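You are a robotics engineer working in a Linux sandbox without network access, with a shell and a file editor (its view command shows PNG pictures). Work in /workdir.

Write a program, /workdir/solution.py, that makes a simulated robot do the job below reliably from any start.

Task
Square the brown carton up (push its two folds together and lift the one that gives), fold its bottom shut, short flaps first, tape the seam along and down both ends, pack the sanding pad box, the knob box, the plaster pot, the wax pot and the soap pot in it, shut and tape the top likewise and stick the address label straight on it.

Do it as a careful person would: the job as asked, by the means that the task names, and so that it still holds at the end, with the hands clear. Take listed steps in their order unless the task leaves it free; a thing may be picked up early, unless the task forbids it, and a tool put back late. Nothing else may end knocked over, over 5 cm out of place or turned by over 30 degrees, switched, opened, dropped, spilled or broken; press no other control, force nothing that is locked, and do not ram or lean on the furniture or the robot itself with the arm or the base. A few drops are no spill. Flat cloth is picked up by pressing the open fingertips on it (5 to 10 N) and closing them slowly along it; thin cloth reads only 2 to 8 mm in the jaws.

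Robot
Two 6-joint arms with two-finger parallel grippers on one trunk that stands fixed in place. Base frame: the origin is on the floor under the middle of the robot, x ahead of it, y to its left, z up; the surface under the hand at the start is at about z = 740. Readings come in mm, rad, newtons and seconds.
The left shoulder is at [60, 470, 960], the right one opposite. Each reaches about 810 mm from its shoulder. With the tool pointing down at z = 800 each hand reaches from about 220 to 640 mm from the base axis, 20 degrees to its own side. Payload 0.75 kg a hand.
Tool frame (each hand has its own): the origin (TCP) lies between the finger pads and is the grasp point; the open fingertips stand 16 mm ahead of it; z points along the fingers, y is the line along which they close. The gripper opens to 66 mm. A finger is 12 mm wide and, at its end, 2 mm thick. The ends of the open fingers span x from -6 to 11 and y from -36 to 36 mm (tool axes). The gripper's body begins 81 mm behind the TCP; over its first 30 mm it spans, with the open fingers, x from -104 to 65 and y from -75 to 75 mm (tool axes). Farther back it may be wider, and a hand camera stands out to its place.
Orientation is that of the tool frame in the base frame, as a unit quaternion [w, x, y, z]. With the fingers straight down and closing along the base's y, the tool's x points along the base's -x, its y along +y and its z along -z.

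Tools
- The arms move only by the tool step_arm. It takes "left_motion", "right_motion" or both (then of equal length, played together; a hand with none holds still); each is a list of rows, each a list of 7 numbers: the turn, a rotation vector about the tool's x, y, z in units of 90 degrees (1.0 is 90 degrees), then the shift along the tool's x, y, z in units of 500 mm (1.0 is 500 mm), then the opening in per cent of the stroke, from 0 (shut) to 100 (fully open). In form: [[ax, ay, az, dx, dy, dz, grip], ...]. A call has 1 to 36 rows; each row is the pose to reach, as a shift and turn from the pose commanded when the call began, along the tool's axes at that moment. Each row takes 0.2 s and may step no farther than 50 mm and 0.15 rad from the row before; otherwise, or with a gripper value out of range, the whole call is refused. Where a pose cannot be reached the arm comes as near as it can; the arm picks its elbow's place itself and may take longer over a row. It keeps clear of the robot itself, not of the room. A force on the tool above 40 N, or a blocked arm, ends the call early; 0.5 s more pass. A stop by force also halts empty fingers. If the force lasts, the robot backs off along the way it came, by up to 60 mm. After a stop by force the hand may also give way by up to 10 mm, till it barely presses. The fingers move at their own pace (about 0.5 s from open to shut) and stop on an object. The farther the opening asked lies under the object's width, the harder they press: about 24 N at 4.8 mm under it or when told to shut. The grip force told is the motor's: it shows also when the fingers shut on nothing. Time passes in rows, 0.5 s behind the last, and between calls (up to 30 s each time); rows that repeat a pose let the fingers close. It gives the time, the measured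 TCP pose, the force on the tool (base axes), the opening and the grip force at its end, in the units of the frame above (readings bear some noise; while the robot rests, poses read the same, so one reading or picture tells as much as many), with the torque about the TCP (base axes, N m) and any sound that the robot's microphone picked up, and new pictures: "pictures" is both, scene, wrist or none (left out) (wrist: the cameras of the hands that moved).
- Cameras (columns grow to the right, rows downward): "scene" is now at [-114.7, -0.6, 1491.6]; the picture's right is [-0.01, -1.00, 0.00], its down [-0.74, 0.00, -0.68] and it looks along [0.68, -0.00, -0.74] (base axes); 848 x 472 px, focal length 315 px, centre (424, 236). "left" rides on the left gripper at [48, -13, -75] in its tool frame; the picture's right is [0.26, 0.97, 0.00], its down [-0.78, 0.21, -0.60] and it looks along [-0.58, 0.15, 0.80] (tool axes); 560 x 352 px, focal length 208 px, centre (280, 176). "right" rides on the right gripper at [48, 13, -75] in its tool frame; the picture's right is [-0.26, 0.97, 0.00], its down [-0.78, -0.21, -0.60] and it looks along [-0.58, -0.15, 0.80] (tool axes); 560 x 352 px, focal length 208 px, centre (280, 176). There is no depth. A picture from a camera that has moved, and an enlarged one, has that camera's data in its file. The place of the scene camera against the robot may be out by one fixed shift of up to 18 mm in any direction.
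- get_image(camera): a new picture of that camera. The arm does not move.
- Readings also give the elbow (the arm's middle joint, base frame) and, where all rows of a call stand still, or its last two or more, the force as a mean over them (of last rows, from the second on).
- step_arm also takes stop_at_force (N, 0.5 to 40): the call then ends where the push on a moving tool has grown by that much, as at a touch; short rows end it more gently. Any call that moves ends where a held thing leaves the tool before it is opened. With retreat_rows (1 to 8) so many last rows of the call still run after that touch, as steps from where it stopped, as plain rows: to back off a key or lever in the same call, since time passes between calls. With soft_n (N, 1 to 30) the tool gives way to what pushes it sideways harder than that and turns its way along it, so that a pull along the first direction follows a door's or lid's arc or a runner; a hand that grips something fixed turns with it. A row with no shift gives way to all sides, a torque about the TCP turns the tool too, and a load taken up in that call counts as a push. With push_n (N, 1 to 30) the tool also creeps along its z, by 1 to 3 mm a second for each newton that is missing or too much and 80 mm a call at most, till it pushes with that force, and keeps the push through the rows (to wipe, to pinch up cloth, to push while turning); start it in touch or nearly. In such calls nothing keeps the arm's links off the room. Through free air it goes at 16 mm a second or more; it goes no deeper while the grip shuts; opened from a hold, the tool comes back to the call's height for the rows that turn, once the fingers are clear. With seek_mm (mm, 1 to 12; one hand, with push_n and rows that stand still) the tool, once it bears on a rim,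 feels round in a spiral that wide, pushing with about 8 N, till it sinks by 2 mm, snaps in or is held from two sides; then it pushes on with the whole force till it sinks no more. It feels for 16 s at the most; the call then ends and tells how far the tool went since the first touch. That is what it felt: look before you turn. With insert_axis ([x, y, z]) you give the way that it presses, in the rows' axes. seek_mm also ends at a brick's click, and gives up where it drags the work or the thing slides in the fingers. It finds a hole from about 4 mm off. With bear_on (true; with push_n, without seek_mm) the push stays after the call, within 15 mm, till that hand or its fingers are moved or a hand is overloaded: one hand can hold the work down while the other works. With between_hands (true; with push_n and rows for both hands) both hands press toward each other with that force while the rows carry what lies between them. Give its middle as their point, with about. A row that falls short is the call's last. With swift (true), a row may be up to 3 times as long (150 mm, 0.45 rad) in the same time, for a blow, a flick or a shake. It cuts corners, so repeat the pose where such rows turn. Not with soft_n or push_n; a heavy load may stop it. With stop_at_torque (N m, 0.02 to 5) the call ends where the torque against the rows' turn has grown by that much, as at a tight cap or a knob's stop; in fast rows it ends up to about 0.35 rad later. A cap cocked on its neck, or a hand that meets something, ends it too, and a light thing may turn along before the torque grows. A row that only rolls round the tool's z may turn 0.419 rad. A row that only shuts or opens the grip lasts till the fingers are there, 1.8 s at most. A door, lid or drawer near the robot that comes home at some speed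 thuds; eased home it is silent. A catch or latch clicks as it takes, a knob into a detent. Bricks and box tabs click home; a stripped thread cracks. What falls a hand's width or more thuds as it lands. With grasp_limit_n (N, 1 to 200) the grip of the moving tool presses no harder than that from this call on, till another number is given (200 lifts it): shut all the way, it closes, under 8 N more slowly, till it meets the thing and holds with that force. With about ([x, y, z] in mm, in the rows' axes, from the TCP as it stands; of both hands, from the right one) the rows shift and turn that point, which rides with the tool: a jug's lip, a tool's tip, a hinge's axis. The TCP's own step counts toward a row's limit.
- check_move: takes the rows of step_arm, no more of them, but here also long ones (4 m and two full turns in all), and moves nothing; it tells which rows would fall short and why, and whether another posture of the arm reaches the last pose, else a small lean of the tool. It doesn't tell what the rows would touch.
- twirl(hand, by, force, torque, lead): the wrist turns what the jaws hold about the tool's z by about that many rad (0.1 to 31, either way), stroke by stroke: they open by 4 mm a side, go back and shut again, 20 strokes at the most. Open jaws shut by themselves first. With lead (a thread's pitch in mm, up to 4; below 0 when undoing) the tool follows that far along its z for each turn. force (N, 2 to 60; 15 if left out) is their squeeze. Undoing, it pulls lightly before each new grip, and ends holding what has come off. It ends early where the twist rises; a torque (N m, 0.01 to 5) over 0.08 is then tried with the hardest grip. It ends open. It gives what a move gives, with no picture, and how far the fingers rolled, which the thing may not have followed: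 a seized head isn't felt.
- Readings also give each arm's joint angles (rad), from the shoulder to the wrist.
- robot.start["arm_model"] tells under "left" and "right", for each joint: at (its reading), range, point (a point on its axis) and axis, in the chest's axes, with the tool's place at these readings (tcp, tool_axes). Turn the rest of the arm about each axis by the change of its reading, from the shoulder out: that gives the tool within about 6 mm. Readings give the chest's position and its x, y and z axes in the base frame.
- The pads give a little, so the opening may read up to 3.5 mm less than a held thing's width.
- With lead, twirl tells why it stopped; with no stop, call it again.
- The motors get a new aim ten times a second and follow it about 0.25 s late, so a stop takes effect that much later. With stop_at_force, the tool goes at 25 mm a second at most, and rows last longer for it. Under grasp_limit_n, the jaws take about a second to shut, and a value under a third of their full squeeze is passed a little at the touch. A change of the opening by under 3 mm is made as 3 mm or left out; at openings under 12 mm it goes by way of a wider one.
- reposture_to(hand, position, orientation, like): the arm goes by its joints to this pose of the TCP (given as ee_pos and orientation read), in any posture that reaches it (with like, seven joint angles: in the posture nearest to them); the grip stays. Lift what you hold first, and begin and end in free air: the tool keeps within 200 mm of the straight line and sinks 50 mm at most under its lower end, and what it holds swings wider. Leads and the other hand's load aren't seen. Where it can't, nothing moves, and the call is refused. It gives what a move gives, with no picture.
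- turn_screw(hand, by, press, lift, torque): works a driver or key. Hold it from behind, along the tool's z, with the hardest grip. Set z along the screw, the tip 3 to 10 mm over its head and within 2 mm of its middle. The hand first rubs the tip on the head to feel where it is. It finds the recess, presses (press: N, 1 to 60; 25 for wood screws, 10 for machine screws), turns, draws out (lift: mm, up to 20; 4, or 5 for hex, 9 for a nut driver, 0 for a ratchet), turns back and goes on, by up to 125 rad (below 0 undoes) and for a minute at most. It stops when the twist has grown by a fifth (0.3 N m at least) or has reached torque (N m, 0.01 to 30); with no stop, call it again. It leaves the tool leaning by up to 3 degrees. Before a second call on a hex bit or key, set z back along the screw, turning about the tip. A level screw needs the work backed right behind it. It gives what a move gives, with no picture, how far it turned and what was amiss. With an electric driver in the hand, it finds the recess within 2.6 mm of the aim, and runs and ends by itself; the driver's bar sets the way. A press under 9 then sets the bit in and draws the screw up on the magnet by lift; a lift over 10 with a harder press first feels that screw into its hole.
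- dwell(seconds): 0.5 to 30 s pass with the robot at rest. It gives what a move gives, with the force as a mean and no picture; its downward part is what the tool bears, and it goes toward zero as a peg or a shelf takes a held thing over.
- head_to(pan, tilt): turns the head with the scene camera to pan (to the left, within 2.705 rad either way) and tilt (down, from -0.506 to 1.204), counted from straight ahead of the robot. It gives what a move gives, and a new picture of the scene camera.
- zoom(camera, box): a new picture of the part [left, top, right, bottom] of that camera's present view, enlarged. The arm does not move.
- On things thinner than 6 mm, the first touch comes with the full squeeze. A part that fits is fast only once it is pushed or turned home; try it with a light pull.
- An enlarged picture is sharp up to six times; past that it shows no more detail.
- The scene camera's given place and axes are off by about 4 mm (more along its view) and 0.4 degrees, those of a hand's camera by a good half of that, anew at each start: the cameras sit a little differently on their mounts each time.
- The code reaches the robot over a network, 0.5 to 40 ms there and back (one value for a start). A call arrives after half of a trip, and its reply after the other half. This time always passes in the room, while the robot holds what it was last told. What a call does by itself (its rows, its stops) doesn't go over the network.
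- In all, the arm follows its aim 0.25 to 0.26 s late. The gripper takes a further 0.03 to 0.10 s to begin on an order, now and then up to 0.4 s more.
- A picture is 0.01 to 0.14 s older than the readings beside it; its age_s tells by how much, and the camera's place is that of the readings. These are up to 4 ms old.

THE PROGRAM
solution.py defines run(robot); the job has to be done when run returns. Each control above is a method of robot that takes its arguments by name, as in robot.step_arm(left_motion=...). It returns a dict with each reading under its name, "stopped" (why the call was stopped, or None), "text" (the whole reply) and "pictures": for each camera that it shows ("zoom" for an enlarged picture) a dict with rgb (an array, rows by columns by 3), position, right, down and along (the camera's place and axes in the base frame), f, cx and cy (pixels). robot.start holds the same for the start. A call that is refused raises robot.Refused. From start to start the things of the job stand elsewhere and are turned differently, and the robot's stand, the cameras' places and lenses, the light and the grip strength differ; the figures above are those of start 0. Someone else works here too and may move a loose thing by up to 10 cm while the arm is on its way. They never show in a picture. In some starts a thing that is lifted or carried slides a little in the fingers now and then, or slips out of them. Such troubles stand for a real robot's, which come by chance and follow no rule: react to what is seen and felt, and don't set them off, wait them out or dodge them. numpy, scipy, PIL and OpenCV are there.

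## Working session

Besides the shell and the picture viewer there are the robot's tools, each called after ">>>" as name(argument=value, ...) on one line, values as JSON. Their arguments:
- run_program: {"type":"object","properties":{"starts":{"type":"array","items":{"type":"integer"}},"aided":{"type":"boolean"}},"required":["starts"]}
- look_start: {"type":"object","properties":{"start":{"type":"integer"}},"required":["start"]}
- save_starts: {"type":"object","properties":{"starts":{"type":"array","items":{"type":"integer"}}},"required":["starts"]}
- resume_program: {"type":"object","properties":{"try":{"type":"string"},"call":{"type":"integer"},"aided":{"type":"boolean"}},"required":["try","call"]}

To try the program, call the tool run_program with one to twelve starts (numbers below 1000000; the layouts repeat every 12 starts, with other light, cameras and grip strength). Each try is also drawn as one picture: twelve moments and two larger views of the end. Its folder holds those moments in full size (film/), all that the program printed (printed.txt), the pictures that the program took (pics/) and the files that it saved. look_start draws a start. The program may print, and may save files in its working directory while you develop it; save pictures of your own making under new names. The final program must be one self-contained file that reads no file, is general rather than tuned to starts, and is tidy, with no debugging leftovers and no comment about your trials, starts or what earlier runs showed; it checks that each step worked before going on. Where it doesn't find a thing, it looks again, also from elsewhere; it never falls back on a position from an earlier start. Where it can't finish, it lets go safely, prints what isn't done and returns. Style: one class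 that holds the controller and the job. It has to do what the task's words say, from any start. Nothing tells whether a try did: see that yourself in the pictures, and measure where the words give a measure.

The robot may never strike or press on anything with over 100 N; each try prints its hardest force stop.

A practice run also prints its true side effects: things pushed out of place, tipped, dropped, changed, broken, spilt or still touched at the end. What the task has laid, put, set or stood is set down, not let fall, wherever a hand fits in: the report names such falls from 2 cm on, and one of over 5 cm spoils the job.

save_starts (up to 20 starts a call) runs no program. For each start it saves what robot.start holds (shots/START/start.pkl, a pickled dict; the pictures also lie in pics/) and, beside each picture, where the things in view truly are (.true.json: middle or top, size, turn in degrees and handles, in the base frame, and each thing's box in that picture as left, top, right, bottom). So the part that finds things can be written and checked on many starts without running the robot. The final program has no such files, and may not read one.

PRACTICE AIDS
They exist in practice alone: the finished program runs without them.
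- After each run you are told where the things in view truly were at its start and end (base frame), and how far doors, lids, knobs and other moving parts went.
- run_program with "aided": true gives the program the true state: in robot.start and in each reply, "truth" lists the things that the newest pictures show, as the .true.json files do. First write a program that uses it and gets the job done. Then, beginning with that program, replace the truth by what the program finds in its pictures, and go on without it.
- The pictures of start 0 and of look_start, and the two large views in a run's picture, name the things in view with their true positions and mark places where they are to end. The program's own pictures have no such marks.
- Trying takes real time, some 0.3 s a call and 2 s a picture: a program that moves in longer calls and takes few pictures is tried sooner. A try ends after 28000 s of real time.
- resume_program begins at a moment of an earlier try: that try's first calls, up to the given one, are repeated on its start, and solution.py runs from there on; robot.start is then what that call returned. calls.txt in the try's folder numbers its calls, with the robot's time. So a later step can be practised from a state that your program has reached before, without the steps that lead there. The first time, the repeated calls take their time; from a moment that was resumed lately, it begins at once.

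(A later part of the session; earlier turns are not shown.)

```bash
cd /workdir && cat dev/harness.py dev/e1.py dev/e2.py dev/e3.py dev/mk.sh dev/sm.sh dev/ed.py; sed -n 185,215p tmp/src_072/55_fold.py
```

```text
# ======================= dev harness =======================
import json, pickle, time, os, sys, glob
from PIL import Image
np.set_printoptions(precision=1, suppress=True, linewidth=200)
_log = open('log.txt', 'w', buffering=1)
_print = print; DRY = False; OBST = {}
def print(*a): _print(*a, file=_log)
class _P(pickle.Pickler):
    def persistent_id(s, o): return (type(o).__name__, tuple(o)) if isinstance(o, tuple) and hasattr(o, '_fields') else None
class _U(pickle.Unpickler):
    def persistent_load(s, i): return globals()[i[0]](*i[1])
def _f(v): return '(' + ','.join(f'{x:.0f}' for x in v) + ')'
def _caller():
    f = sys._getframe(2); skip = ('call', 'play', 'move', 'shift', 'touch', 'roll', 'fit', 'found', '<lambda>', '<genexpr>', '<listcomp>', '<dictcomp>', 'find')
    while f.f_code.co_name in skip: f = f.f_back
    return f.f_code.co_name, f.f_lineno - f.f_code.co_firstlineno
class Dev(Packer):
    TRACE = ('fold_short_flaps', 'draw_tape')
    def __init__(s, robot, load=None, stop=99):
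        s.n = 0; s.truth = {}; s.t0 = time.time(); s.done = 0
        Packer.__init__(s, robot); s.note(robot.start)
        if load: s.__dict__.update(_U(open('/workdir/runs/' + load + '.pkl', 'rb')).load())
        for h in HANDS: s.unload(h)
        s.stop = stop; s.count = 0
    def note(s, o):
        for t in o.get('truth') or []:
            s.truth[t['name']] = t; n = t['name']
            if 'centre' in t and ('carton' not in n or n == 'brown carton'):
                old = s.__dict__.setdefault('was', {}).get(n); s.was[n] = t
                step = s.__dict__.get('stepname', '')
                mine = n in step or (n == 'brown carton' and step[:3] in ('squ', 'sta', 'tur')) or ('gun' in n and 'tape' in step) or ('label' in n and 'label' in step)
                if old and not mine and (np.linalg.norm(vec(*t['centre']) - old['centre']) > (12 if 'carton' in n else 5) or abs(t.get('tilt', 0) - old.get('tilt', 0)) > 8):
                    print(f'   [{s.n}] MOVED', n, _f(old['centre']), old.get('yaw'), '->', _f(t['centre']), t.get('yaw'), t.get('tilt'))
    def call(s, control, **k):
        o = Packer.call(s, control, **k); s.n += 1; s.note(o)
        if o.get('stopped'): print(f'   [{s.n}] STOPPED', o['stopped'][:200])
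        if control in ('step_arm', 'dwell'):
            for l in o['text'].split('\n'):
                if l.strip() and not l.lower().startswith(('t:', 'stop', 'left_', 'right_', 'chest', 'head', 'left joints', 'right joints')): print(f'   [{s.n}] !!', l[:200])
        return o
    def save(s, name):
        with open(name + '.pkl', 'wb') as f: _P(f).dump({k: v for k, v in s.__dict__.items() if k not in ('robot', 'reading', 't0', 'dbg', 'look_at')})
        print('== saved', name, 'at call', s.n, 't', s.reading['t'], 'wall', round(time.time() - s.t0))
    def attempt(s, name, *a):
        s.count += 1
        if s.count <= s.done or s.count > s.stop: return True
        print('== step', s.count, name); s.stepname = name; ok = Packer.attempt(s, name, *a)
        if ok: s.done = s.count; s.save(f'c{s.count}')
        else: print('== FAILED', name); s.trace('fail', 0, HANDS)
        return ok
    def withdraw(s):
        s.fails = getattr(s, 'fails', 0) + 1
        if s.fails > getattr(s, 'maxfail', 99): raise KeyboardInterrupt
        s.trace('withdraw', 0, HANDS); Packer.withdraw(s); s.trace('withdraw', 1, HANDS)
    def keep(s, view, name):
        Image.fromarray(view.rgb).save(name + '.png'); pickle.dump((tuple(view._replace(rgb=None)), s.truth), open(name + '.view', 'wb')); return view
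    def search(s, name, centre, size, find, hand=None):
        def traced(view):
            s.keep(view, f'{s.n:03}_see'); s.scores = []; r = find(view)
            o = r if isinstance(r, dict) else {0: r if isinstance(r, Way) or r is None else r[0]}
            print(f'[{s.n}] see {name}', ' '.join('None' if w is None else f'{_f(w.p[:2])}{azimuth_of(w.R[:, 0]):.1f}' for w in o.values()), f'{max(s.scores):.2f}', r[1] if type(r) is tuple else '', '| true', s.true_of(name)); return r
        if hand and int(os.getcwd().split('start')[-1]) % 12 == 10 and (name, round(centre[2]), s.count > 6) not in s.__dict__.setdefault('tried', set()):
            s.tried.add((name, round(centre[2]), s.count > 6)); print('   WRIST', end=' ') if 0 else None
            v = s.look_towards(hand, centre, azimuth_of(centre - SHOULDER * vec(1, SIDE[hand], 1)), 60, 320); print('WRIST'); traced(v)
        return Packer.search(s, name, centre, size, traced, hand)
    def fit(s, *a, **k):
        r = Packer.fit(s, *a, **k); s.__dict__.setdefault('scores', []).append(r[1]); f = _caller()[0]
        if f in ('fit_good', 'gun_below', 'find_label') and a[3] in (5, 14): s.keep(a[0], f'{s.n:03}_chk{len(s.scores) % 2}'); print(f'      check {(r[0].p - a[2].p)[:2]} {r[1]:.2f}')
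        return r
    def tape_seen(s, view, carton, track):
        T = np.array(track); k = 'S' if len(T) > 9 else 'L' if T[0, 0] < 0 else 'R'
        if k != 'S': s.keep(view, f'{s.n:03}_tape{k}'); T = T[:1] + np.outer(np.arange(6, -60, -4), Z)
        print('      tape', k, ''.join('#' if b else '.' for b in Packer.tape_seen(view, carton, T))); return Packer.tape_seen(view, carton, track)
    def gap_seen(s, rim):
        r = Packer.gap_seen(s, rim); print('      gap seen', r); return r
    def check_carton_unmoved(s):
        s.scores = []; old = s.look_at; s.look_at = lambda *a: s.keep(old(*a), f'{s.n:03}_unm')
        try: Packer.check_carton_unmoved(s)
        finally: del s.look_at; print(f'[{s.n}] unmoved {_caller()[0]}', ' '.join(f'{x:.2f}' for x in s.scores))
    def resemblance(s, *a):
        r = Packer.resemblance(s, *a); print(f'[{s.n}] resemblance {r:.2f}'); return r
    def see_gun_in_hand(s):
        s.scores = []; old = s.look_at; s.look_at = lambda *a: s.keep(old(*a), f'{s.n:03}_held')
        try: Packer.see_gun_in_hand(s)
        finally:
            del s.look_at; p, R = s.pose('right'); pickle.dump((p, R), open(f'{s.n:03}_held.pose', 'wb')); g = s.truth.get('red tape gun'); h = s.held
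            t = f"[{s.n}] held {np.degrees(np.arctan2(h.R[2, 0], h.R[0, 0])):.1f} {_f(h.p)} {s.scores[-1]:.2f}"
            if g: G, H = (vec(*g['centre']) - p) @ R, (vec(*g['handles'][0]) - p) @ R; t += f" | true {np.degrees(np.arctan2((G - H)[2], (G - H)[0])):.1f} {_f(G)}"
            print(t)
    def true_of(s, name):
        t = s.truth
        if name in ('carton', 'opened carton'):
            for a, b in (('brown carton left wall', 'brown carton right wall'), ('brown carton', 'brown carton back wall')):
                if a in t and b in t: return _f((vec(*t[a]['centre']) + t[b]['centre'])[:2] / 2) + str(t['brown carton']['yaw'])
            if 'brown carton' in t and name == 'carton':
                c = t['brown carton']; return _f(vec(*c['centre'][:2]) + (1 if c['centre'][2] > 850 else -1) * 86.75 * turn(Z, c['yaw'])[:2, 1]) + str(c['yaw'])
        k = {'flat carton': 'brown carton', 'tape gun': 'red tape gun', 'label': 'address label'}.get(name, name)
        return _f(t[k]['centre'][:2]) + str(t[k]['yaw']) if k in t else '?'
    def move(s, left=None, right=None, **k):
        f, line = _caller()
        try: Packer.move(s, left, right, **k)
        finally:
            if f in s.TRACE and not DRY: s.trace(f, line, [h for h, w in zip(HANDS, (left, right)) if w is not None])
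    def trace(s, f, line, hands):
        t = f'[{s.n}] {f}:{line}'
        for h in hands:
            p, R = s.pose(h); a = s.arms[h]; c = p + R @ a.contact if a.contact.any() else s.point(h)
            if s.carton is not None and f in ('withdraw', 'fold_short_flaps', 'shut_long_flaps', 'spread_long_flaps', 'draw_tape', 'pack', 'lay_label', 'press_label', 'lower_into_carton'): c = (c - s.carton.p) @ s.carton.R
            t += f' | {h[0]}{_f(c)} e{_f(p - a.way.p)}{np.degrees(np.linalg.norm(rotvec(R @ a.way.R.T))):.0f}d F{_f(s.reading[h + "_ft_force"])} w{s.width(h):.0f}'
        if not hasattr(s, 'overview'): return print(t)
        s.truth = {k: v for k, v in s.truth.items() if 'carton' not in k}
        centre, size = ((430, 0, 850), (330, 520, 250))
        if f in ('take_gun', 'put_gun_back', 'take_label'): centre, size = (420, -320, 850), (330, 420, 250)
        if f == 'pack': centre, size = (450, 180, 850), (330, 700, 250)
        v = s.look_at(vec(*centre), size); Image.fromarray(v.rgb).save(f'{s.n:03}_{f[:5]}{line}.jpg', quality=88); T = s.truth
        c = T.get('brown carton')
        if c and f not in ('take_gun', 'put_gun_back', 'take_label', 'pack'):
            t += f" || {_f(c['centre'])}{c['yaw']:.0f}/{c['tilt']} " + ' '.join(''.join(w[0] for w in k.split()[2:4]) + str(round(v['now'], 1 if abs(v['now']) < 4 else None)) for k, v in sorted(T.items()) if 'now' in v and (abs(v['now']) > 0.7) and not (k.endswith('wall') and 'left' not in k))
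        if f in ('take_gun', 'put_gun_back', 'draw_tape') and 'red tape gun' in T and 'right' in hands:
            g = T['red tape gun']; p, R = s.pose('right'); G, H = vec(*g['centre']), vec(*g['handles'][0])
            if f == 'draw_tape' and s.carton is not None:
                d = unit(G - H); c = R @ s.held.R[:, 2]; c = unit(c - d * (c @ d)); a = turn(c, -11.25) @ d
                t += f" ROL{_f((G + 141.5 * a - 50.5 * np.cross(c, a) - s.carton.p) @ s.carton.R)}"
            else: t += f" gun{_f((G - p) @ R)}{_f((H - p) @ R)}"
        if f == 'pack' and c and s.carton is not None:
            t += ' || ' + ' '.join(f"{g.name[:3]}{_f((vec(*k['centre']) - g.size[2] / 2 * Z - s.carton.p) @ s.carton.R)}{k['tilt']}" for g in GOODS if (k := T.get(g.name)) and k['centre'][1] < 230)
        if 'label' in f and (k := T.get('address label')): t += f" lab{_f(k['centre'])}{k['yaw']:.0f}/{k['tilt']}"
        print(t)
def run(robot):
    Dev(robot).work()
def run(robot):
    S = os.getcwd().split('start')[-1]
    Dev(robot,load=f'067_start{S}/c3',stop=6).work()
def run(robot):
    d = Dev(robot, stop=5); d.maxfail = 1
    try: d.work()
    except KeyboardInterrupt: print('== gave up')
#!/bin/bash
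# mk.sh [exp files] -> dev build; no args -> final build
cd /workdir
if [ $# -eq 0 ]; then cat src/[0-9]*.py > solution.py; else cat src/[0-8]*.py dev/harness.py "$@" > solution.py; fi
python -m py_compile solution.py
#!/bin/bash
# sm.sh run : one summary per start
for d in /workdir/runs/$1_start*; do echo "== ${d##*/} last: $(grep 'saved c' $d/log.txt | tail -1 | cut -c10-)"; grep -E "^Trying|STOPPED|FAILED|thud|not straight|MOVED (red|addr|label|goods)" $d/log.txt | grep -v "held thing left\|as much as was asked" | sed 's/; the commanded.*//' | cut -c1-${W:-130} | head -n ${2:-12}; tail -3 $d/printed.txt | cut -c1-200; done
import os, glob; os.chdir('/workdir')
def _file(p,a):
    if not p.startswith('src'): return p
    c=[f for f in sorted(glob.glob('src/*.py')) if a in open(f).read()]
    if len(c)!=1: raise SystemExit(f'{len(c)} files hold: {a[:70]!r}')
    return c[0]
def sub(p,a,b):
    p=_file(p,a); s=open(p).read()
    if s.count(a)!=1: raise SystemExit(f'{s.count(a)} times in {p}: {a[:70]!r}')
    open(p,'w').write(s.replace(a,b))
def between(p,a,b,new):
    p=_file(p,a); s=open(p).read(); i=s.index(a); j=s.index(b,i) if b else len(s); open(p,'w').write(s[:i]+new+s[j:])
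def S(a,b): sub('src',a,b)
def B(a,b,new): between('src',a,b,new)
        def short(angle, radius, roll, force=0.0):
            c, s = np.cos(np.radians(angle)), np.sin(np.radians(angle))
            return both((radius * s - 7 * c, 47, radius * c + 9 * s - 4), roll, 66, push=(force * c, 0, -force * s),
                        splay=np.interp(angle, [-15, 60], [8, 0]))

        shorts = [short(-8, 135, 5), short(-12, 62, 10), short(0, 62, 10), short(30, 58, 12, 3), short(60, 50, 18, 4),
                  short(85, 42, 25, 6), both(down, 30, 66, push=(0, 0, -press))]
        near_long = [self.fork(rim, 'right', down, roll, gap, push=(0, 0, -press))
                     for roll, gap in ((30, 66), (50, 66), (65, 66), (80, 66), (92, 66), (92, 42))]
        leave = [both(tip, roll, 66) for tip, roll in (((32, 52, 10), 25), ((-25, 56, 42), 20), ((-35, 60, 125), 10))]
        self.spread_long_flaps(rim)
        self.move(**self.per_hand(shorts[:2]))
        self.settle(*HANDS, within=2.5)
        self.move(**self.per_hand(shorts[2:]), step=10)
        self.move(right=near_long, swing=4, ramp=True)
        self.wait(15)
        self.move(right=near_long[::-1], swing=5, ramp=True)
        self.move(**self.per_hand(leave[:2]), step=10)
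        self.move(**leave[2], step=20)
        self.shift(vec(-30, 70, 20), vec(-30, -70, 20))
        self.park()
        self.see_carton(base, AJAR)
        if self.resemblance(base, AJAR, 12) < self.resemblance(base, OPEN, 12):
            raise Trouble('the short flaps are not down')

    def gap_seen(self, rim):
        """Whether the hole between the short flaps shows on either side of the seam."""
        view = self.look_at(rim.p, (290, 290, 0))
        points = np.array([list(product(alongs, (-26, -20, -14, 14, 20, 26), [3]))
                           for alongs in ((16, 22, 28), (50, 60, 70))]) @ rim.R.T + rim.p
        middle, beside = np.log(sample(cv2.blur(view.rgb[..., 0], (3, 3)), project(view, points)) + 20.0)
```

```bash
cd /workdir && ls runs | grep -E "^07[2-5]" | tr '\n' ' '; echo; for d in runs/073_start*; do echo "== $d"; grep -E "fold_short_flaps:|Trying" $d/log.txt | sed -E 's/ e\([^)]*\)[0-9]+d//g' | cut -c1-230 | sed -n '2,7p'; done
```

```text
072_start34 072_start35 072_start36 072_start37 072_start38 072_start39 072_start42 072_start45 073_start29 073_start31 073_start34 073_start35 073_start36 073_start38 073_start39 073_start40 073_start42 073_start44 074_start29 074_start31 074_start35 074_start36 074_start39 074_start40 074_start42 074_start46 074_start47 074_start49 075_start29 075_start31 075_start35 075_start36 075_start39 075_start40 075_start42 075_start49 
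== runs/073_start29
[122] fold_short_flaps:28 | l(-73,-63,195) F(1,-7,18) w65 | r(68,-70,190) F(0,3,14) w64 || (338,-120,876)-37/90 bb-1.4 fb6 lb106 lw89 rb108
[124] fold_short_flaps:29 | r(61,-44,196) F(-4,0,14) w50 || (341,-117,876)-37/90 bb-1.4 fb60 lb106 lw89 rb104
[126] fold_short_flaps:30 | l(-93,-52,204) F(6,-4,8) w65 | r(68,-37,195) F(-17,-2,4) w43 || (350,-114,876)-37/90 bb-1.4 fb61 lb92 lw91 rb102
[129] fold_short_flaps:32 | r(97,-67,208) F(9,4,0) w66 || (376,-119,876)-43/90 bb-1.3 fb34 ft-1.0 lb82 lw92 rb88
[131] fold_short_flaps:33 | l(-137,-58,235) F(2,-7,-2) w66 | r(133,-60,239) F(-11,-4,-1) w66 || (376,-119,876)-43/90 bb-1.3 fb34 lb82 lw92 rb88
[133] fold_short_flaps:34 | l(-144,-57,309) F(1,-0,-4) w66 | r(140,-57,314) F(1,1,-2) w66 || (376,-119,876)-43/90 bb-1.3 fb32 lb82 lw92 rb88
== runs/073_start31
[123] fold_short_flaps:28 | l(-71,-61,191) F(2,-5,15) w65 | r(70,-68,192) F(1,1,14) w65 || (335,-114,876)-40/90 bb-1.4 fb5 lb107 lw92 rb109
[125] fold_short_flaps:29 | r(59,-42,203) F(-10,-3,18) w49 || (336,-113,876)-40/90 bb-1.4 fb57 lb107 lw92 rb94
[127] fold_short_flaps:30 | l(-92,-54,201) F(7,-7,4) w66 | r(69,-35,196) F(-0,7,9) w39 || (345,-112,876)-40/90 bb-1.4 fb67 lb100 lw92 rb100
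[130] fold_short_flaps:32 | r(97,-67,209) F(7,3,-1) w66 || (366,-119,876)-41/90 bb-1.3 fb38 lb84 lw92 rb88
[132] fold_short_flaps:33 | l(-135,-58,238) F(1,-6,-2) w66 | r(134,-60,239) F(-14,-4,-2) w66 || (366,-119,876)-41/90 bb-1.3 fb38 lb84 lw92 rb88
[134] fold_short_flaps:34 | l(-141,-54,312) F(0,1,-3) w66 | r(140,-55,313) F(4,2,-2) w66 || (366,-119,876)-41/90 bb-1.3 fb38 lb84 lw92 rb88
== runs/073_start34
[142] fold_short_flaps:28 | l(-70,-64,194) F(1,-6,15) w66 | r(68,-70,191) F(-6,-1,14) w65 || (344,-114,876)-39/90 bb-1.4 fb5 lb107 lw91 rb108
[144] fold_short_flaps:29 | r(61,-41,198) F(-12,-5,14) w49 || (346,-111,876)-40/90 bb-1.4 fb60 lb107 lw91 rb101
[146] fold_short_flaps:30 | l(-92,-53,202) F(6,-7,4) w66 | r(64,-36,194) F(-20,-1,4) w40 || (351,-107,877)-40/90 bb-1.4 fb66 lb102 lw92 rb102
[149] fold_short_flaps:32 | r(98,-66,207) F(11,6,-0) w66 || (355,-105,877)-36/90 bb-1.4 fb37 lb88 lw88 rb84
[151] fold_short_flaps:33 | l(-133,-58,238) F(1,-6,-2) w66 | r(134,-60,238) F(-11,-3,-1) w66 || (356,-105,876)-36/90 bb-1.4 fb37 lb88 lw88 rb84
[153] fold_short_flaps:34 | l(-141,-57,313) F(0,0,-3) w66 | r(138,-58,317) F(-13,-3,-4) w66 || (356,-105,876)-36/90 bb-1.4 fb37 lb88 lw88 rb84
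== runs/073_start35
[120] fold_short_flaps:28 | l(-70,-64,195) F(2,-4,14) w65 | r(69,-67,191) F(-7,0,13) w65 || (346,-113,876)-38/90 bb-1.4 fb4 lb106 lw90 rb109
[122] fold_short_flaps:29 | r(62,-41,199) F(-0,0,15) w50 || (348,-110,876)-38/90 bb-1.4 fb58 lb107 lw90 rb100
[124] fold_short_flaps:30 | l(-92,-52,203) F(6,-6,4) w66 | r(66,-35,197) F(-19,-1,4) w38 || (354,-105,878)-38/90 bb-1.4 fb66 lb103 lw92 rb102
[127] fold_short_flaps:32 | r(97,-64,210) F(11,5,-1) w66 || (354,-103,877)-35/90 bb-1.3 fb36 ft1.1 lb98 lw88 rb83
[129] fold_short_flaps:33 | l(-134,-58,238) F(2,-7,-2) w66 | r(135,-59,240) F(-12,-5,-2) w66 || (355,-104,876)-35/90 bb-1.3 fb36 lb89 lw88 rb83
[131] fold_short_flaps:34 | l(-141,-55,313) F(1,-0,-4) w66 | r(138,-57,320) F(-12,-4,-3) w66 || (355,-104,876)-35/90 bb-1.3 fb36 lb89 lw88 rb83
== runs/073_start36
[124] fold_short_flaps:28 | l(-70,-63,195) F(-0,-3,16) w65 | r(69,-67,190) F(-3,1,16) w65 || (342,-119,876)-39/90 bb-1.4 fb3.7 lb107 lw91 rb109
[126] fold_short_flaps:29 | r(59,-40,201) F(-4,-1,17) w51 || (344,-117,876)-39/90 bb-1.4 fb58 lb107 lw91 rb98
[128] fold_short_flaps:30 | l(-89,-50,202) F(7,-8,5) w65 | r(62,-34,194) F(-21,-0,5) w41 || (348,-112,876)-40/90 bb-1.4 fb67 lb104 lw92 rb102
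[131] fold_short_flaps:32 | r(98,-65,207) F(12,5,1) w66 || (352,-107,877)-34/90 bb-1.3 fb37 lb102 lw88 rb83
[133] fold_short_flaps:33 | l(-134,-58,237) F(1,-7,-3) w66 | r(135,-59,237) F(-13,-5,-1) w66 || (352,-107,876)-34/90 bb-1.3 fb36 lb89 lw88 rb83
[135] fold_short_flaps:34 | l(-139,-54,311) F(-0,1,-3) w66 | r(139,-54,312) F(4,2,-1) w66 || (352,-107,876)-34/90 bb-1.3 fb36 lb89 lw88 rb83
== runs/073_start38
[122] fold_short_flaps:28 | l(-71,-62,192) F(2,-5,12) w66 | r(70,-68,191) F(-5,1,16) w65 || (340,-108,876)-39/90 bb-1.4 fb6 lb107 lw90 rb108
[124] fold_short_flaps:29 | r(60,-40,199) F(-9,-3,18) w50 || (341,-106,876)-39/90 bb-1.4 fb58 lb107 lw90 rb99
[126] fold_short_flaps:30 | l(-102,-59,197) F(1,-2,2) w66 | r(90,-37,194) F(-10,-4,6) w39 || (367,-116,877)-43/90 bb-1.4 fb66 lb98 lw92 rb102
[129] fold_short_flaps:32 | r(98,-64,206) F(10,4,-1) w66 || (377,-106,876)-48/90 bb-1.3 fb37 lb83 lw92 rb89
[131] fold_short_flaps:33 | l(-136,-55,239) F(1,-6,-2) w66 | r(135,-59,236) F(-10,-3,-2) w66 || (377,-106,876)-48/90 bb-1.3 fb37 lb83 lw92 rb89
[133] fold_short_flaps:34 | l(-142,-55,311) F(0,1,-4) w66 | r(139,-56,314) F(-12,-3,-3) w66 || (377,-106,876)-48/90 bb-1.3 fb37 lb83 lw92 rb89
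== runs/073_start39
[120] fold_short_flaps:28 | l(-72,-66,192) F(0,-6,13) w66 | r(69,-69,190) F(-2,3,17) w65 || (324,-116,876)-39/90 bb-1.4 fb7 lb107 lw89 rb108
[122] fold_short_flaps:29 | r(60,-41,197) F(-7,-4,16) w49 || (326,-114,876)-39/90 bb-1.4 fb59 lb107 lw89 rb101
[124] fold_short_flaps:30 | l(-102,-63,197) F(1,-2,2) w66 | r(91,-38,192) F(-9,-2,7) w40 || (354,-122,877)-43/90 bb-1.4 fb65 lb88 lw92 rb102
[127] fold_short_flaps:32 | r(97,-66,205) F(10,4,1) w66 || (364,-112,876)-48/90 bb-1.2 fb36 ft-1.1 lb83 lw92 rb88
[129] fold_short_flaps:33 | l(-135,-58,238) F(2,-6,-1) w66 | r(134,-58,234) F(-9,-3,-1) w66 || (364,-112,876)-48/90 bb-1.2 fb36 ft-1.1 lb83 lw92 rb88
[131] fold_short_flaps:34 | l(-142,-54,313) F(1,0,-4) w66 | r(139,-53,306) F(-2,0,-3) w66 || (364,-112,876)-48/90 bb-1.2 fb36 ft-1.1 lb83 lw92 rb88
== runs/073_start40
[122] fold_short_flaps:28 | l(-70,-64,193) F(1,-4,16) w65 | r(69,-70,191) F(-4,0,14) w65 || (354,-110,876)-38/90 bb-1.4 fb3.7 lb107 lw90 rb108
[124] fold_short_flaps:29 | r(60,-42,202) F(-10,-5,15) w50 || (357,-107,876)-38/90 bb-1.4 fb57 lb107 lw90 rb98
[126] fold_short_flaps:30 | l(-89,-48,200) F(8,-6,3) w66 | r(63,-34,198) F(-3,6,7) w39 || (362,-100,878)-39/90 bb-1.4 fb66 lb106 lw92 rb101
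[129] fold_short_flaps:32 | r(98,-67,210) F(12,6,0) w66 || (363,-97,877)-33/90 bb-1.3 fb36 lb103 lw88 rb83
[131] fold_short_flaps:33 | l(-134,-59,237) F(2,-6,-1) w66 | r(136,-60,241) F(-13,-4,-2) w66 || (363,-96,876)-33/90 bb-1.3 fb35 lb89 lw88 rb83
[133] fold_short_flaps:34 | l(-140,-57,314) F(1,-1,-4) w66 | r(139,-55,319) F(-1,-1,-2) w66 || (363,-96,876)-33/90 bb-1.3 fb35 lb89 lw88 rb83
== runs/073_start42
[123] fold_short_flaps:28 | l(-72,-64,193) F(2,-5,12) w66 | r(68,-70,191) F(-5,-1,14) w65 || (346,-106,876)-36/90 bb-1.4 fb6 lb107 lw89 rb108
[125] fold_short_flaps:29 | r(61,-42,198) F(-9,-4,11) w51 || (348,-104,876)-36/90 bb-1.4 fb58 lb107 lw89 rb102
[127] fold_short_flaps:30 | l(-101,-62,199) F(0,-3,1) w66 | r(90,-39,199) F(-11,-3,7) w41 || (374,-112,879)-40/90 bb-1.4 fb63 lb88 lw91 rb101
[130] fold_short_flaps:32 | r(97,-67,207) F(11,6,-1) w66 || (388,-95,876)-49/90 bb-1.2 fb34 ft-1.3 lb83 lw92 rb88
[132] fold_short_flaps:33 | l(-136,-59,240) F(1,-7,-1) w66 | r(133,-61,240) F(-12,-4,-1) w66 || (388,-95,876)-49/90 bb-1.2 fb34 ft-1.3 lb83 lw92 rb88
[134] fold_short_flaps:34 | l(-143,-54,313) F(0,-0,-4) w66 | r(136,-55,314) F(10,3,1) w66 || (388,-95,876)-49/90 bb-1.2 fb34 ft-1.3 lb83 lw92 rb88
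== runs/073_start44
[114] fold_short_flaps:28 | l(-72,-64,194) F(1,-3,16) w66 | r(71,-68,191) F(0,3,18) w65 || (336,-113,876)-40/90 bb-1.4 fb5 lb107 lw91 rb108
[116] fold_short_flaps:29 | r(62,-41,197) F(1,2,19) w47 || (337,-112,876)-40/90 bb-1.4 fb61 lb107 lw91 rb100
[118] fold_short_flaps:30 | l(-94,-55,202) F(6,-9,5) w65 | r(66,-36,192) F(-17,1,5) w37 || (342,-108,876)-41/90 bb-1.4 fb68 lb104 lw92 rb102
[121] fold_short_flaps:32 | r(99,-66,205) F(10,5,-1) w66 || (360,-118,876)-38/90 bb-1.4 fb38 ft-1.1 lb84 lw92 rb89
[123] fold_short_flaps:33 | l(-136,-58,236) F(1,-6,-1) w66 | r(136,-60,234) F(-11,-4,-1) w66 || (360,-118,876)-38/90 bb-1.3 fb38 lb84 lw92 rb89
[125] fold_short_flaps:34 | l(-143,-56,312) F(0,0,-4) w66 | r(141,-56,309) F(-9,-4,-4) w66 || (360,-118,876)-38/90 bb-1.3 fb38 lb84 lw92 rb89
```

```bash
cd /workdir && ls runs/073_start29 | grep -v -E "jpg|png|view|pose|pkl"; f=$(ls runs/073_start29/*.py 2>/dev/null | head -1); echo $f; [ -n "$f" ] && sed -n '/def fold_short_flaps/,/def gap_seen/p' $f; for d in runs/075_start*; do echo "== $d"; grep -E "fold_short_flaps:|Trying" $d/log.txt | sed -E 's/ e\([^)]*\)[0-9]+d//g' | cut -c1-200 | sed -n '2,10p'; done | head -50
```

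```text
calls.txt
film
log.txt
pics
printed.txt
solution.py
runs/073_start29/solution.py
    def fold_short_flaps(self, base):
        """Fold the short flaps in, and bend the near long one over them so far that it keeps them down."""
        rim = self.rim_of(self.put_in_place(base), base)
        # The empty carton is held in place by a firm press; in the full one the short flaps must clear the goods.
        down, press = ((38, 47, -3), 14) if base else ((34, 47, 0), 8)

        def both(*arguments, **options):
            return {hand: self.fork(rim, hand, *arguments, **options) for hand in HANDS}

        def short(angle, radius, roll, force=0.0):
            c, s = np.cos(np.radians(angle)), np.sin(np.radians(angle))
            return both((radius * s - 7 * c, 47, radius * c + 9 * s - 4), roll, 66, push=(force * c, 0, -force * s),
                        splay=np.interp(angle, [-15, 60], [8, 0]))

        shorts = [short(-8, 135, 5), short(-12, 62, 10), short(0, 62, 10), short(30, 58, 12, 3), short(60, 50, 18, 4),
                  short(85, 42, 25, 6), both(down, 30, 66, push=(0, 0, -press))]
        # The right outer finger rolls over the long flap; then the inner fingers make way for it at the ends.
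        over = [self.fork(rim, 'right', down, roll, gap, push=(0, 0, -press))
                for roll, gap in ((50, 66), (65, 66), (80, 66), (92, 66), (92, 46))]
        ends = [self.fork(rim, hand, (11, 47, 2), roll, gap, push=(0, 0, -8))
                for hand, roll, gap in (('left', 30, 66), ('right', 92, 22))]
        back = [self.fork(rim, 'right', (11, 47, 9), roll, gap)
                for roll, gap in ((92, 30), (92, 66), (70, 66), (50, 66), (30, 66))]
        leave = [both(tip, roll, 66, splay=splay)
                 for tip, roll, splay in (((11, 50, 10), 25, 0), ((-25, 56, 42), 20, 4), ((-28, 60, 125), 10, 8))]
        self.spread_long_flaps(rim)
        self.move(**self.per_hand(shorts[:2]))
        self.settle(*HANDS, within=2.5)
        self.move(**self.per_hand(shorts[2:]), step=10)
        self.move(right=over, swing=4, ramp=True)
        self.move(*ends, step=3, ramp=True)
        self.wait(15)
        self.move(right=back, step=8, swing=5, ramp=True)
        self.move(**self.per_hand(leave[:2]), step=10)
        self.move(**leave[2], step=20)
        self.shift(vec(-30, 70, 20), vec(-30, -70, 20))
        self.park()
        self.see_carton(base, AJAR)
        if self.resemblance(base, AJAR, 12) < self.resemblance(base, OPEN, 12):
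            raise Trouble('the short flaps are not down')

    def gap_seen(self, rim):
== runs/075_start29
[119] fold_short_flaps:28 | l(-72,-63,193) F(2,-4,16) w64 | r(71,-69,191) F(-4,-1,16) w64 || (341,-108,876)-39/90 bb-1.4 fb5 lb107 lw90 rb108
[121] fold_short_flaps:29 | r(59,-40,203) F(1,2,20) w49 || (342,-106,876)-39/90 bb-1.4 fb58 lb107 lw90 rb93
[123] fold_short_flaps:30 | l(-139,-63,218) F(1,-6,-2) w66 || (341,-107,876)-40/90 bb-1.4 fb68 ft2.8 lb88 lw92 rb104
[125] fold_short_flaps:31 | l(-69,-43,229) F(3,-6,0) w0 || (341,-107,876)-40/90 bb-1.4 fb69 ft2.8 lb88 lw92 rb104
[127] fold_short_flaps:33 | l(-68,-35,216) F(-1,-2,4) w0 || (342,-107,876)-40/90 bb-1.4 fb69 ft2.7 lb88 lw92 rb104
[129] fold_short_flaps:34 | l(-68,-28,193) F(-1,1,11) w0 | r(125,-33,222) F(1,2,-3) w66 || (383,-94,876)-55/90 bb-1.4 fb40 ft2.0 lb84 lw92 rb89
[131] fold_short_flaps:35 | r(140,-53,312) F(12,5,2) w66 || (383,-94,876)-55/90 bb-1.4 fb37 ft2.0 lb83 lw92 rb89
[134] fold_short_flaps:37 | l(-70,-60,246) F(-2,7,-2) w0 || (380,-93,876)-55/90 bb-1.3 fb37 ft2.7 lb83 lw92 rb89
[136] fold_short_flaps:38 | l(-118,-47,325) F(1,0,-4) w0 | r(160,-129,335) F(9,2,1) w66 || (380,-93,876)-55/90 bb-1.3 fb37 lb83 lw92 rb89
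== runs/075_start31
[125] fold_short_flaps:28 | l(-70,-63,192) F(2,-4,14) w66 | r(69,-73,192) F(1,4,14) w64 || (339,-111,876)-38/90 bb-1.4 fb5 lb107 lw90 rb108
[127] fold_short_flaps:29 | r(62,-44,197) F(-11,-4,14) w51 || (341,-110,876)-38/90 bb-1.4 fb59 lb107 lw90 rb104
[129] fold_short_flaps:30 | l(-134,-62,219) F(1,-7,-3) w66 || (341,-108,876)-38/90 bb-1.4 fb60 ft-2.0 lb88 lw91 rb104
[131] fold_short_flaps:31 | l(-66,-44,231) F(2,-5,0) w0 || (341,-108,876)-38/90 bb-1.4 fb60 ft-2.0 lb88 lw91 rb104
[134] fold_short_flaps:33 | l(-66,-41,218) F(-1,-4,9) w0 || (342,-108,876)-38/90 bb-1.4 fb61 ft-2.2 lb88 lw91 rb104
[136] fold_short_flaps:34 | l(-68,-30,191) F(-1,0,12) w0 | r(131,-37,231) F(4,2,-1) w66 || (377,-93,876)-53/90 bb-1.3 fb33 ft-0.9 lb82 lw92 rb88
[138] fold_short_flaps:35 | r(140,-59,314) F(-0,1,-4) w66 || (377,-93,876)-53/90 bb-1.3 fb32 ft-0.9 lb82 lw92 rb88
[141] fold_short_flaps:37 | l(-69,-60,242) F(-2,7,-2) w0 || (375,-90,876)-54/90 bb-1.3 fb32 ft-0.9 lb82 lw92 rb88
[143] fold_short_flaps:38 | l(-119,-50,322) F(1,-0,-3) w0 | r(164,-132,338) F(10,4,2) w66 || (375,-90,876)-54/90 bb-1.3 fb32 lb82 lw92 rb88
== runs/075_start35
[122] fold_short_flaps:28 | l(-70,-63,195) F(2,-6,17) w65 | r(70,-70,191) F(-8,-2,14) w66 || (348,-121,876)-39/90 bb-1.4 fb4 lb107 lw91 rb108
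[124] fold_short_flaps:29 | r(60,-41,202) F(-13,-5,17) w48 || (352,-117,876)-39/90 bb-1.4 fb57 lb107 lw91 rb96
[126] fold_short_flaps:30 | l(-135,-60,218) F(1,-7,-2) w66 || (350,-117,876)-40/90 bb-1.4 fb67 ft-1.4 lb88 lw92 rb104
[128] fold_short_flaps:31 | l(-67,-42,228) F(2,-6,-0) w0 || (350,-117,876)-40/90 bb-1.4 fb67 ft-1.4 lb88 lw92 rb104
[130] fold_short_flaps:33 | l(-66,-33,216) F(-2,-2,4) w0 || (350,-117,876)-40/90 bb-1.4 fb67 ft-1.4 lb88 lw92 rb104
[132] fold_short_flaps:34 | l(-66,-28,194) F(-1,1,12) w0 | r(128,-33,228) F(13,5,-0) w66 || (388,-106,876)-52/90 bb-1.4 fb37 ft-1.4 lb83 lw92 rb89
[134] fold_short_flaps:35 | r(139,-56,316) F(10,4,1) w66 || (388,-106,876)-52/90 bb-1.4 fb36 ft-1.4 lb83 lw92 rb89
[137] fold_short_flaps:37 | l(-68,-58,246) F(-2,8,-2) w0 || (387,-103,876)-52/90 bb-1.4 fb36 ft-1.3 lb83 lw92 rb89
[139] fold_short_flaps:38 | l(-116,-46,325) F(1,-2,-3) w0 | r(157,-131,337) F(11,3,2) w66 || (387,-103,876)-52/90 bb-1.4 fb36 lb83 lw92 rb89
== runs/075_start36
[118] fold_short_flaps:28 | l(-73,-64,195) F(1,-4,17) w65 | r(69,-70,191) F(-5,0,15) w64 || (343,-113,876)-40/90 bb-1.4 fb3.2 lb107 lw91 rb108
[120] fold_short_flaps:29 | r(60,-43,200) F(-11,-5,16) w49 || (345,-110,876)-40/90 bb-1.4 fb59 lb107 lw91 rb99
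[122] fold_short_flaps:30 | l(-138,-61,217) F(2,-6,-2) w66 || (344,-108,876)-40/90 bb-1.4 fb65 ft-1.3 lb93 lw92 rb104
[124] fold_short_flaps:31 | l(-67,-43,228) F(2,-7,0) w0 || (344,-108,876)-40/90 bb-1.4 fb65 ft-1.4 lb92 lw92 rb104
[126] fold_short_flaps:33 | l(-67,-36,217) F(0,-3,6) w0 || (344,-108,876)-40/90 bb-1.4 fb66 ft-1.5 lb92 lw92 rb104
[128] fold_short_flaps:34 | l(-73,-27,178) F(-1,0,3) w0 | r(128,-35,226) F(5,1,-2) w66 || (385,-94,876)-55/90 bb-1.3 fb35 ft-1.2 lb83 lw92 rb89
[130] fold_short_flaps:35 | r(139,-58,316) F(-1,0,-3) w66 || (385,-93,876)-55/90 bb-1.3 fb35 ft-1.2 lb83 lw92 rb89
[133] fold_short_flaps:37 | l(-68,-59,245) F(-2,8,-1) w0 || (386,-93,876)-55/90 bb-1.3 fb34 ft-1.2 lb83 lw92 rb89
[135] fold_short_flaps:38 | l(-116,-48,327) F(1,-2,-2) w0 | r(160,-130,337) F(9,2,2) w66 || (386,-93,876)-55/90 bb-1.3 fb34 lb83 lw92 rb89
== runs/075_start39
Trying to square the carton up: the flat carton is not seen.
== runs/075_start40
[122] fold_short_flaps:28 | l(-70,-65,194) F(2,-6,16) w65 | r(71,-68,192) F(-9,-1,13) w65 || (354,-116,876)-37/90 bb-1.4 fb3.8 lb107 lw90 rb108
[124] fold_short_flaps:29 | r(63,-40,201) F(-8,-4,16) w51 || (357,-112,876)-37/90 bb-1.4 fb57 lb107 lw90 rb99
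[126] fold_short_flaps:30 | l(-135,-61,217) F(1,-6,-2) w66 || (354,-107,876)-39/90 bb-1.4 fb64 ft-2.9 lb87 lw92 rb104
[128] fold_short_flaps:31 | l(-65,-42,229) F(2,-6,0) w0 || (354,-106,876)-39/90 bb-1.4 fb64 ft-2.9 lb87 lw92 rb104
[132] fold_short_flaps:33 | l(-68,-39,217) F(0,-5,7) w0 || (354,-106,876)-39/90 bb-1.4 fb64 ft-3.1 lb87 lw92 rb104
[134] fold_short_flaps:34 | l(-68,-30,194) F(-2,0,12) w0 | r(129,-34,229) F(14,6,0) w66 || (391,-96,876)-52/90 bb-1.4 fb35 ft-1.6 lb83 lw92 rb89
[136] fold_short_flaps:35 | r(138,-55,317) F(14,4,3) w66 || (390,-96,876)-52/90 bb-1.4 fb35 ft-1.5 lb83 lw92 rb89
```

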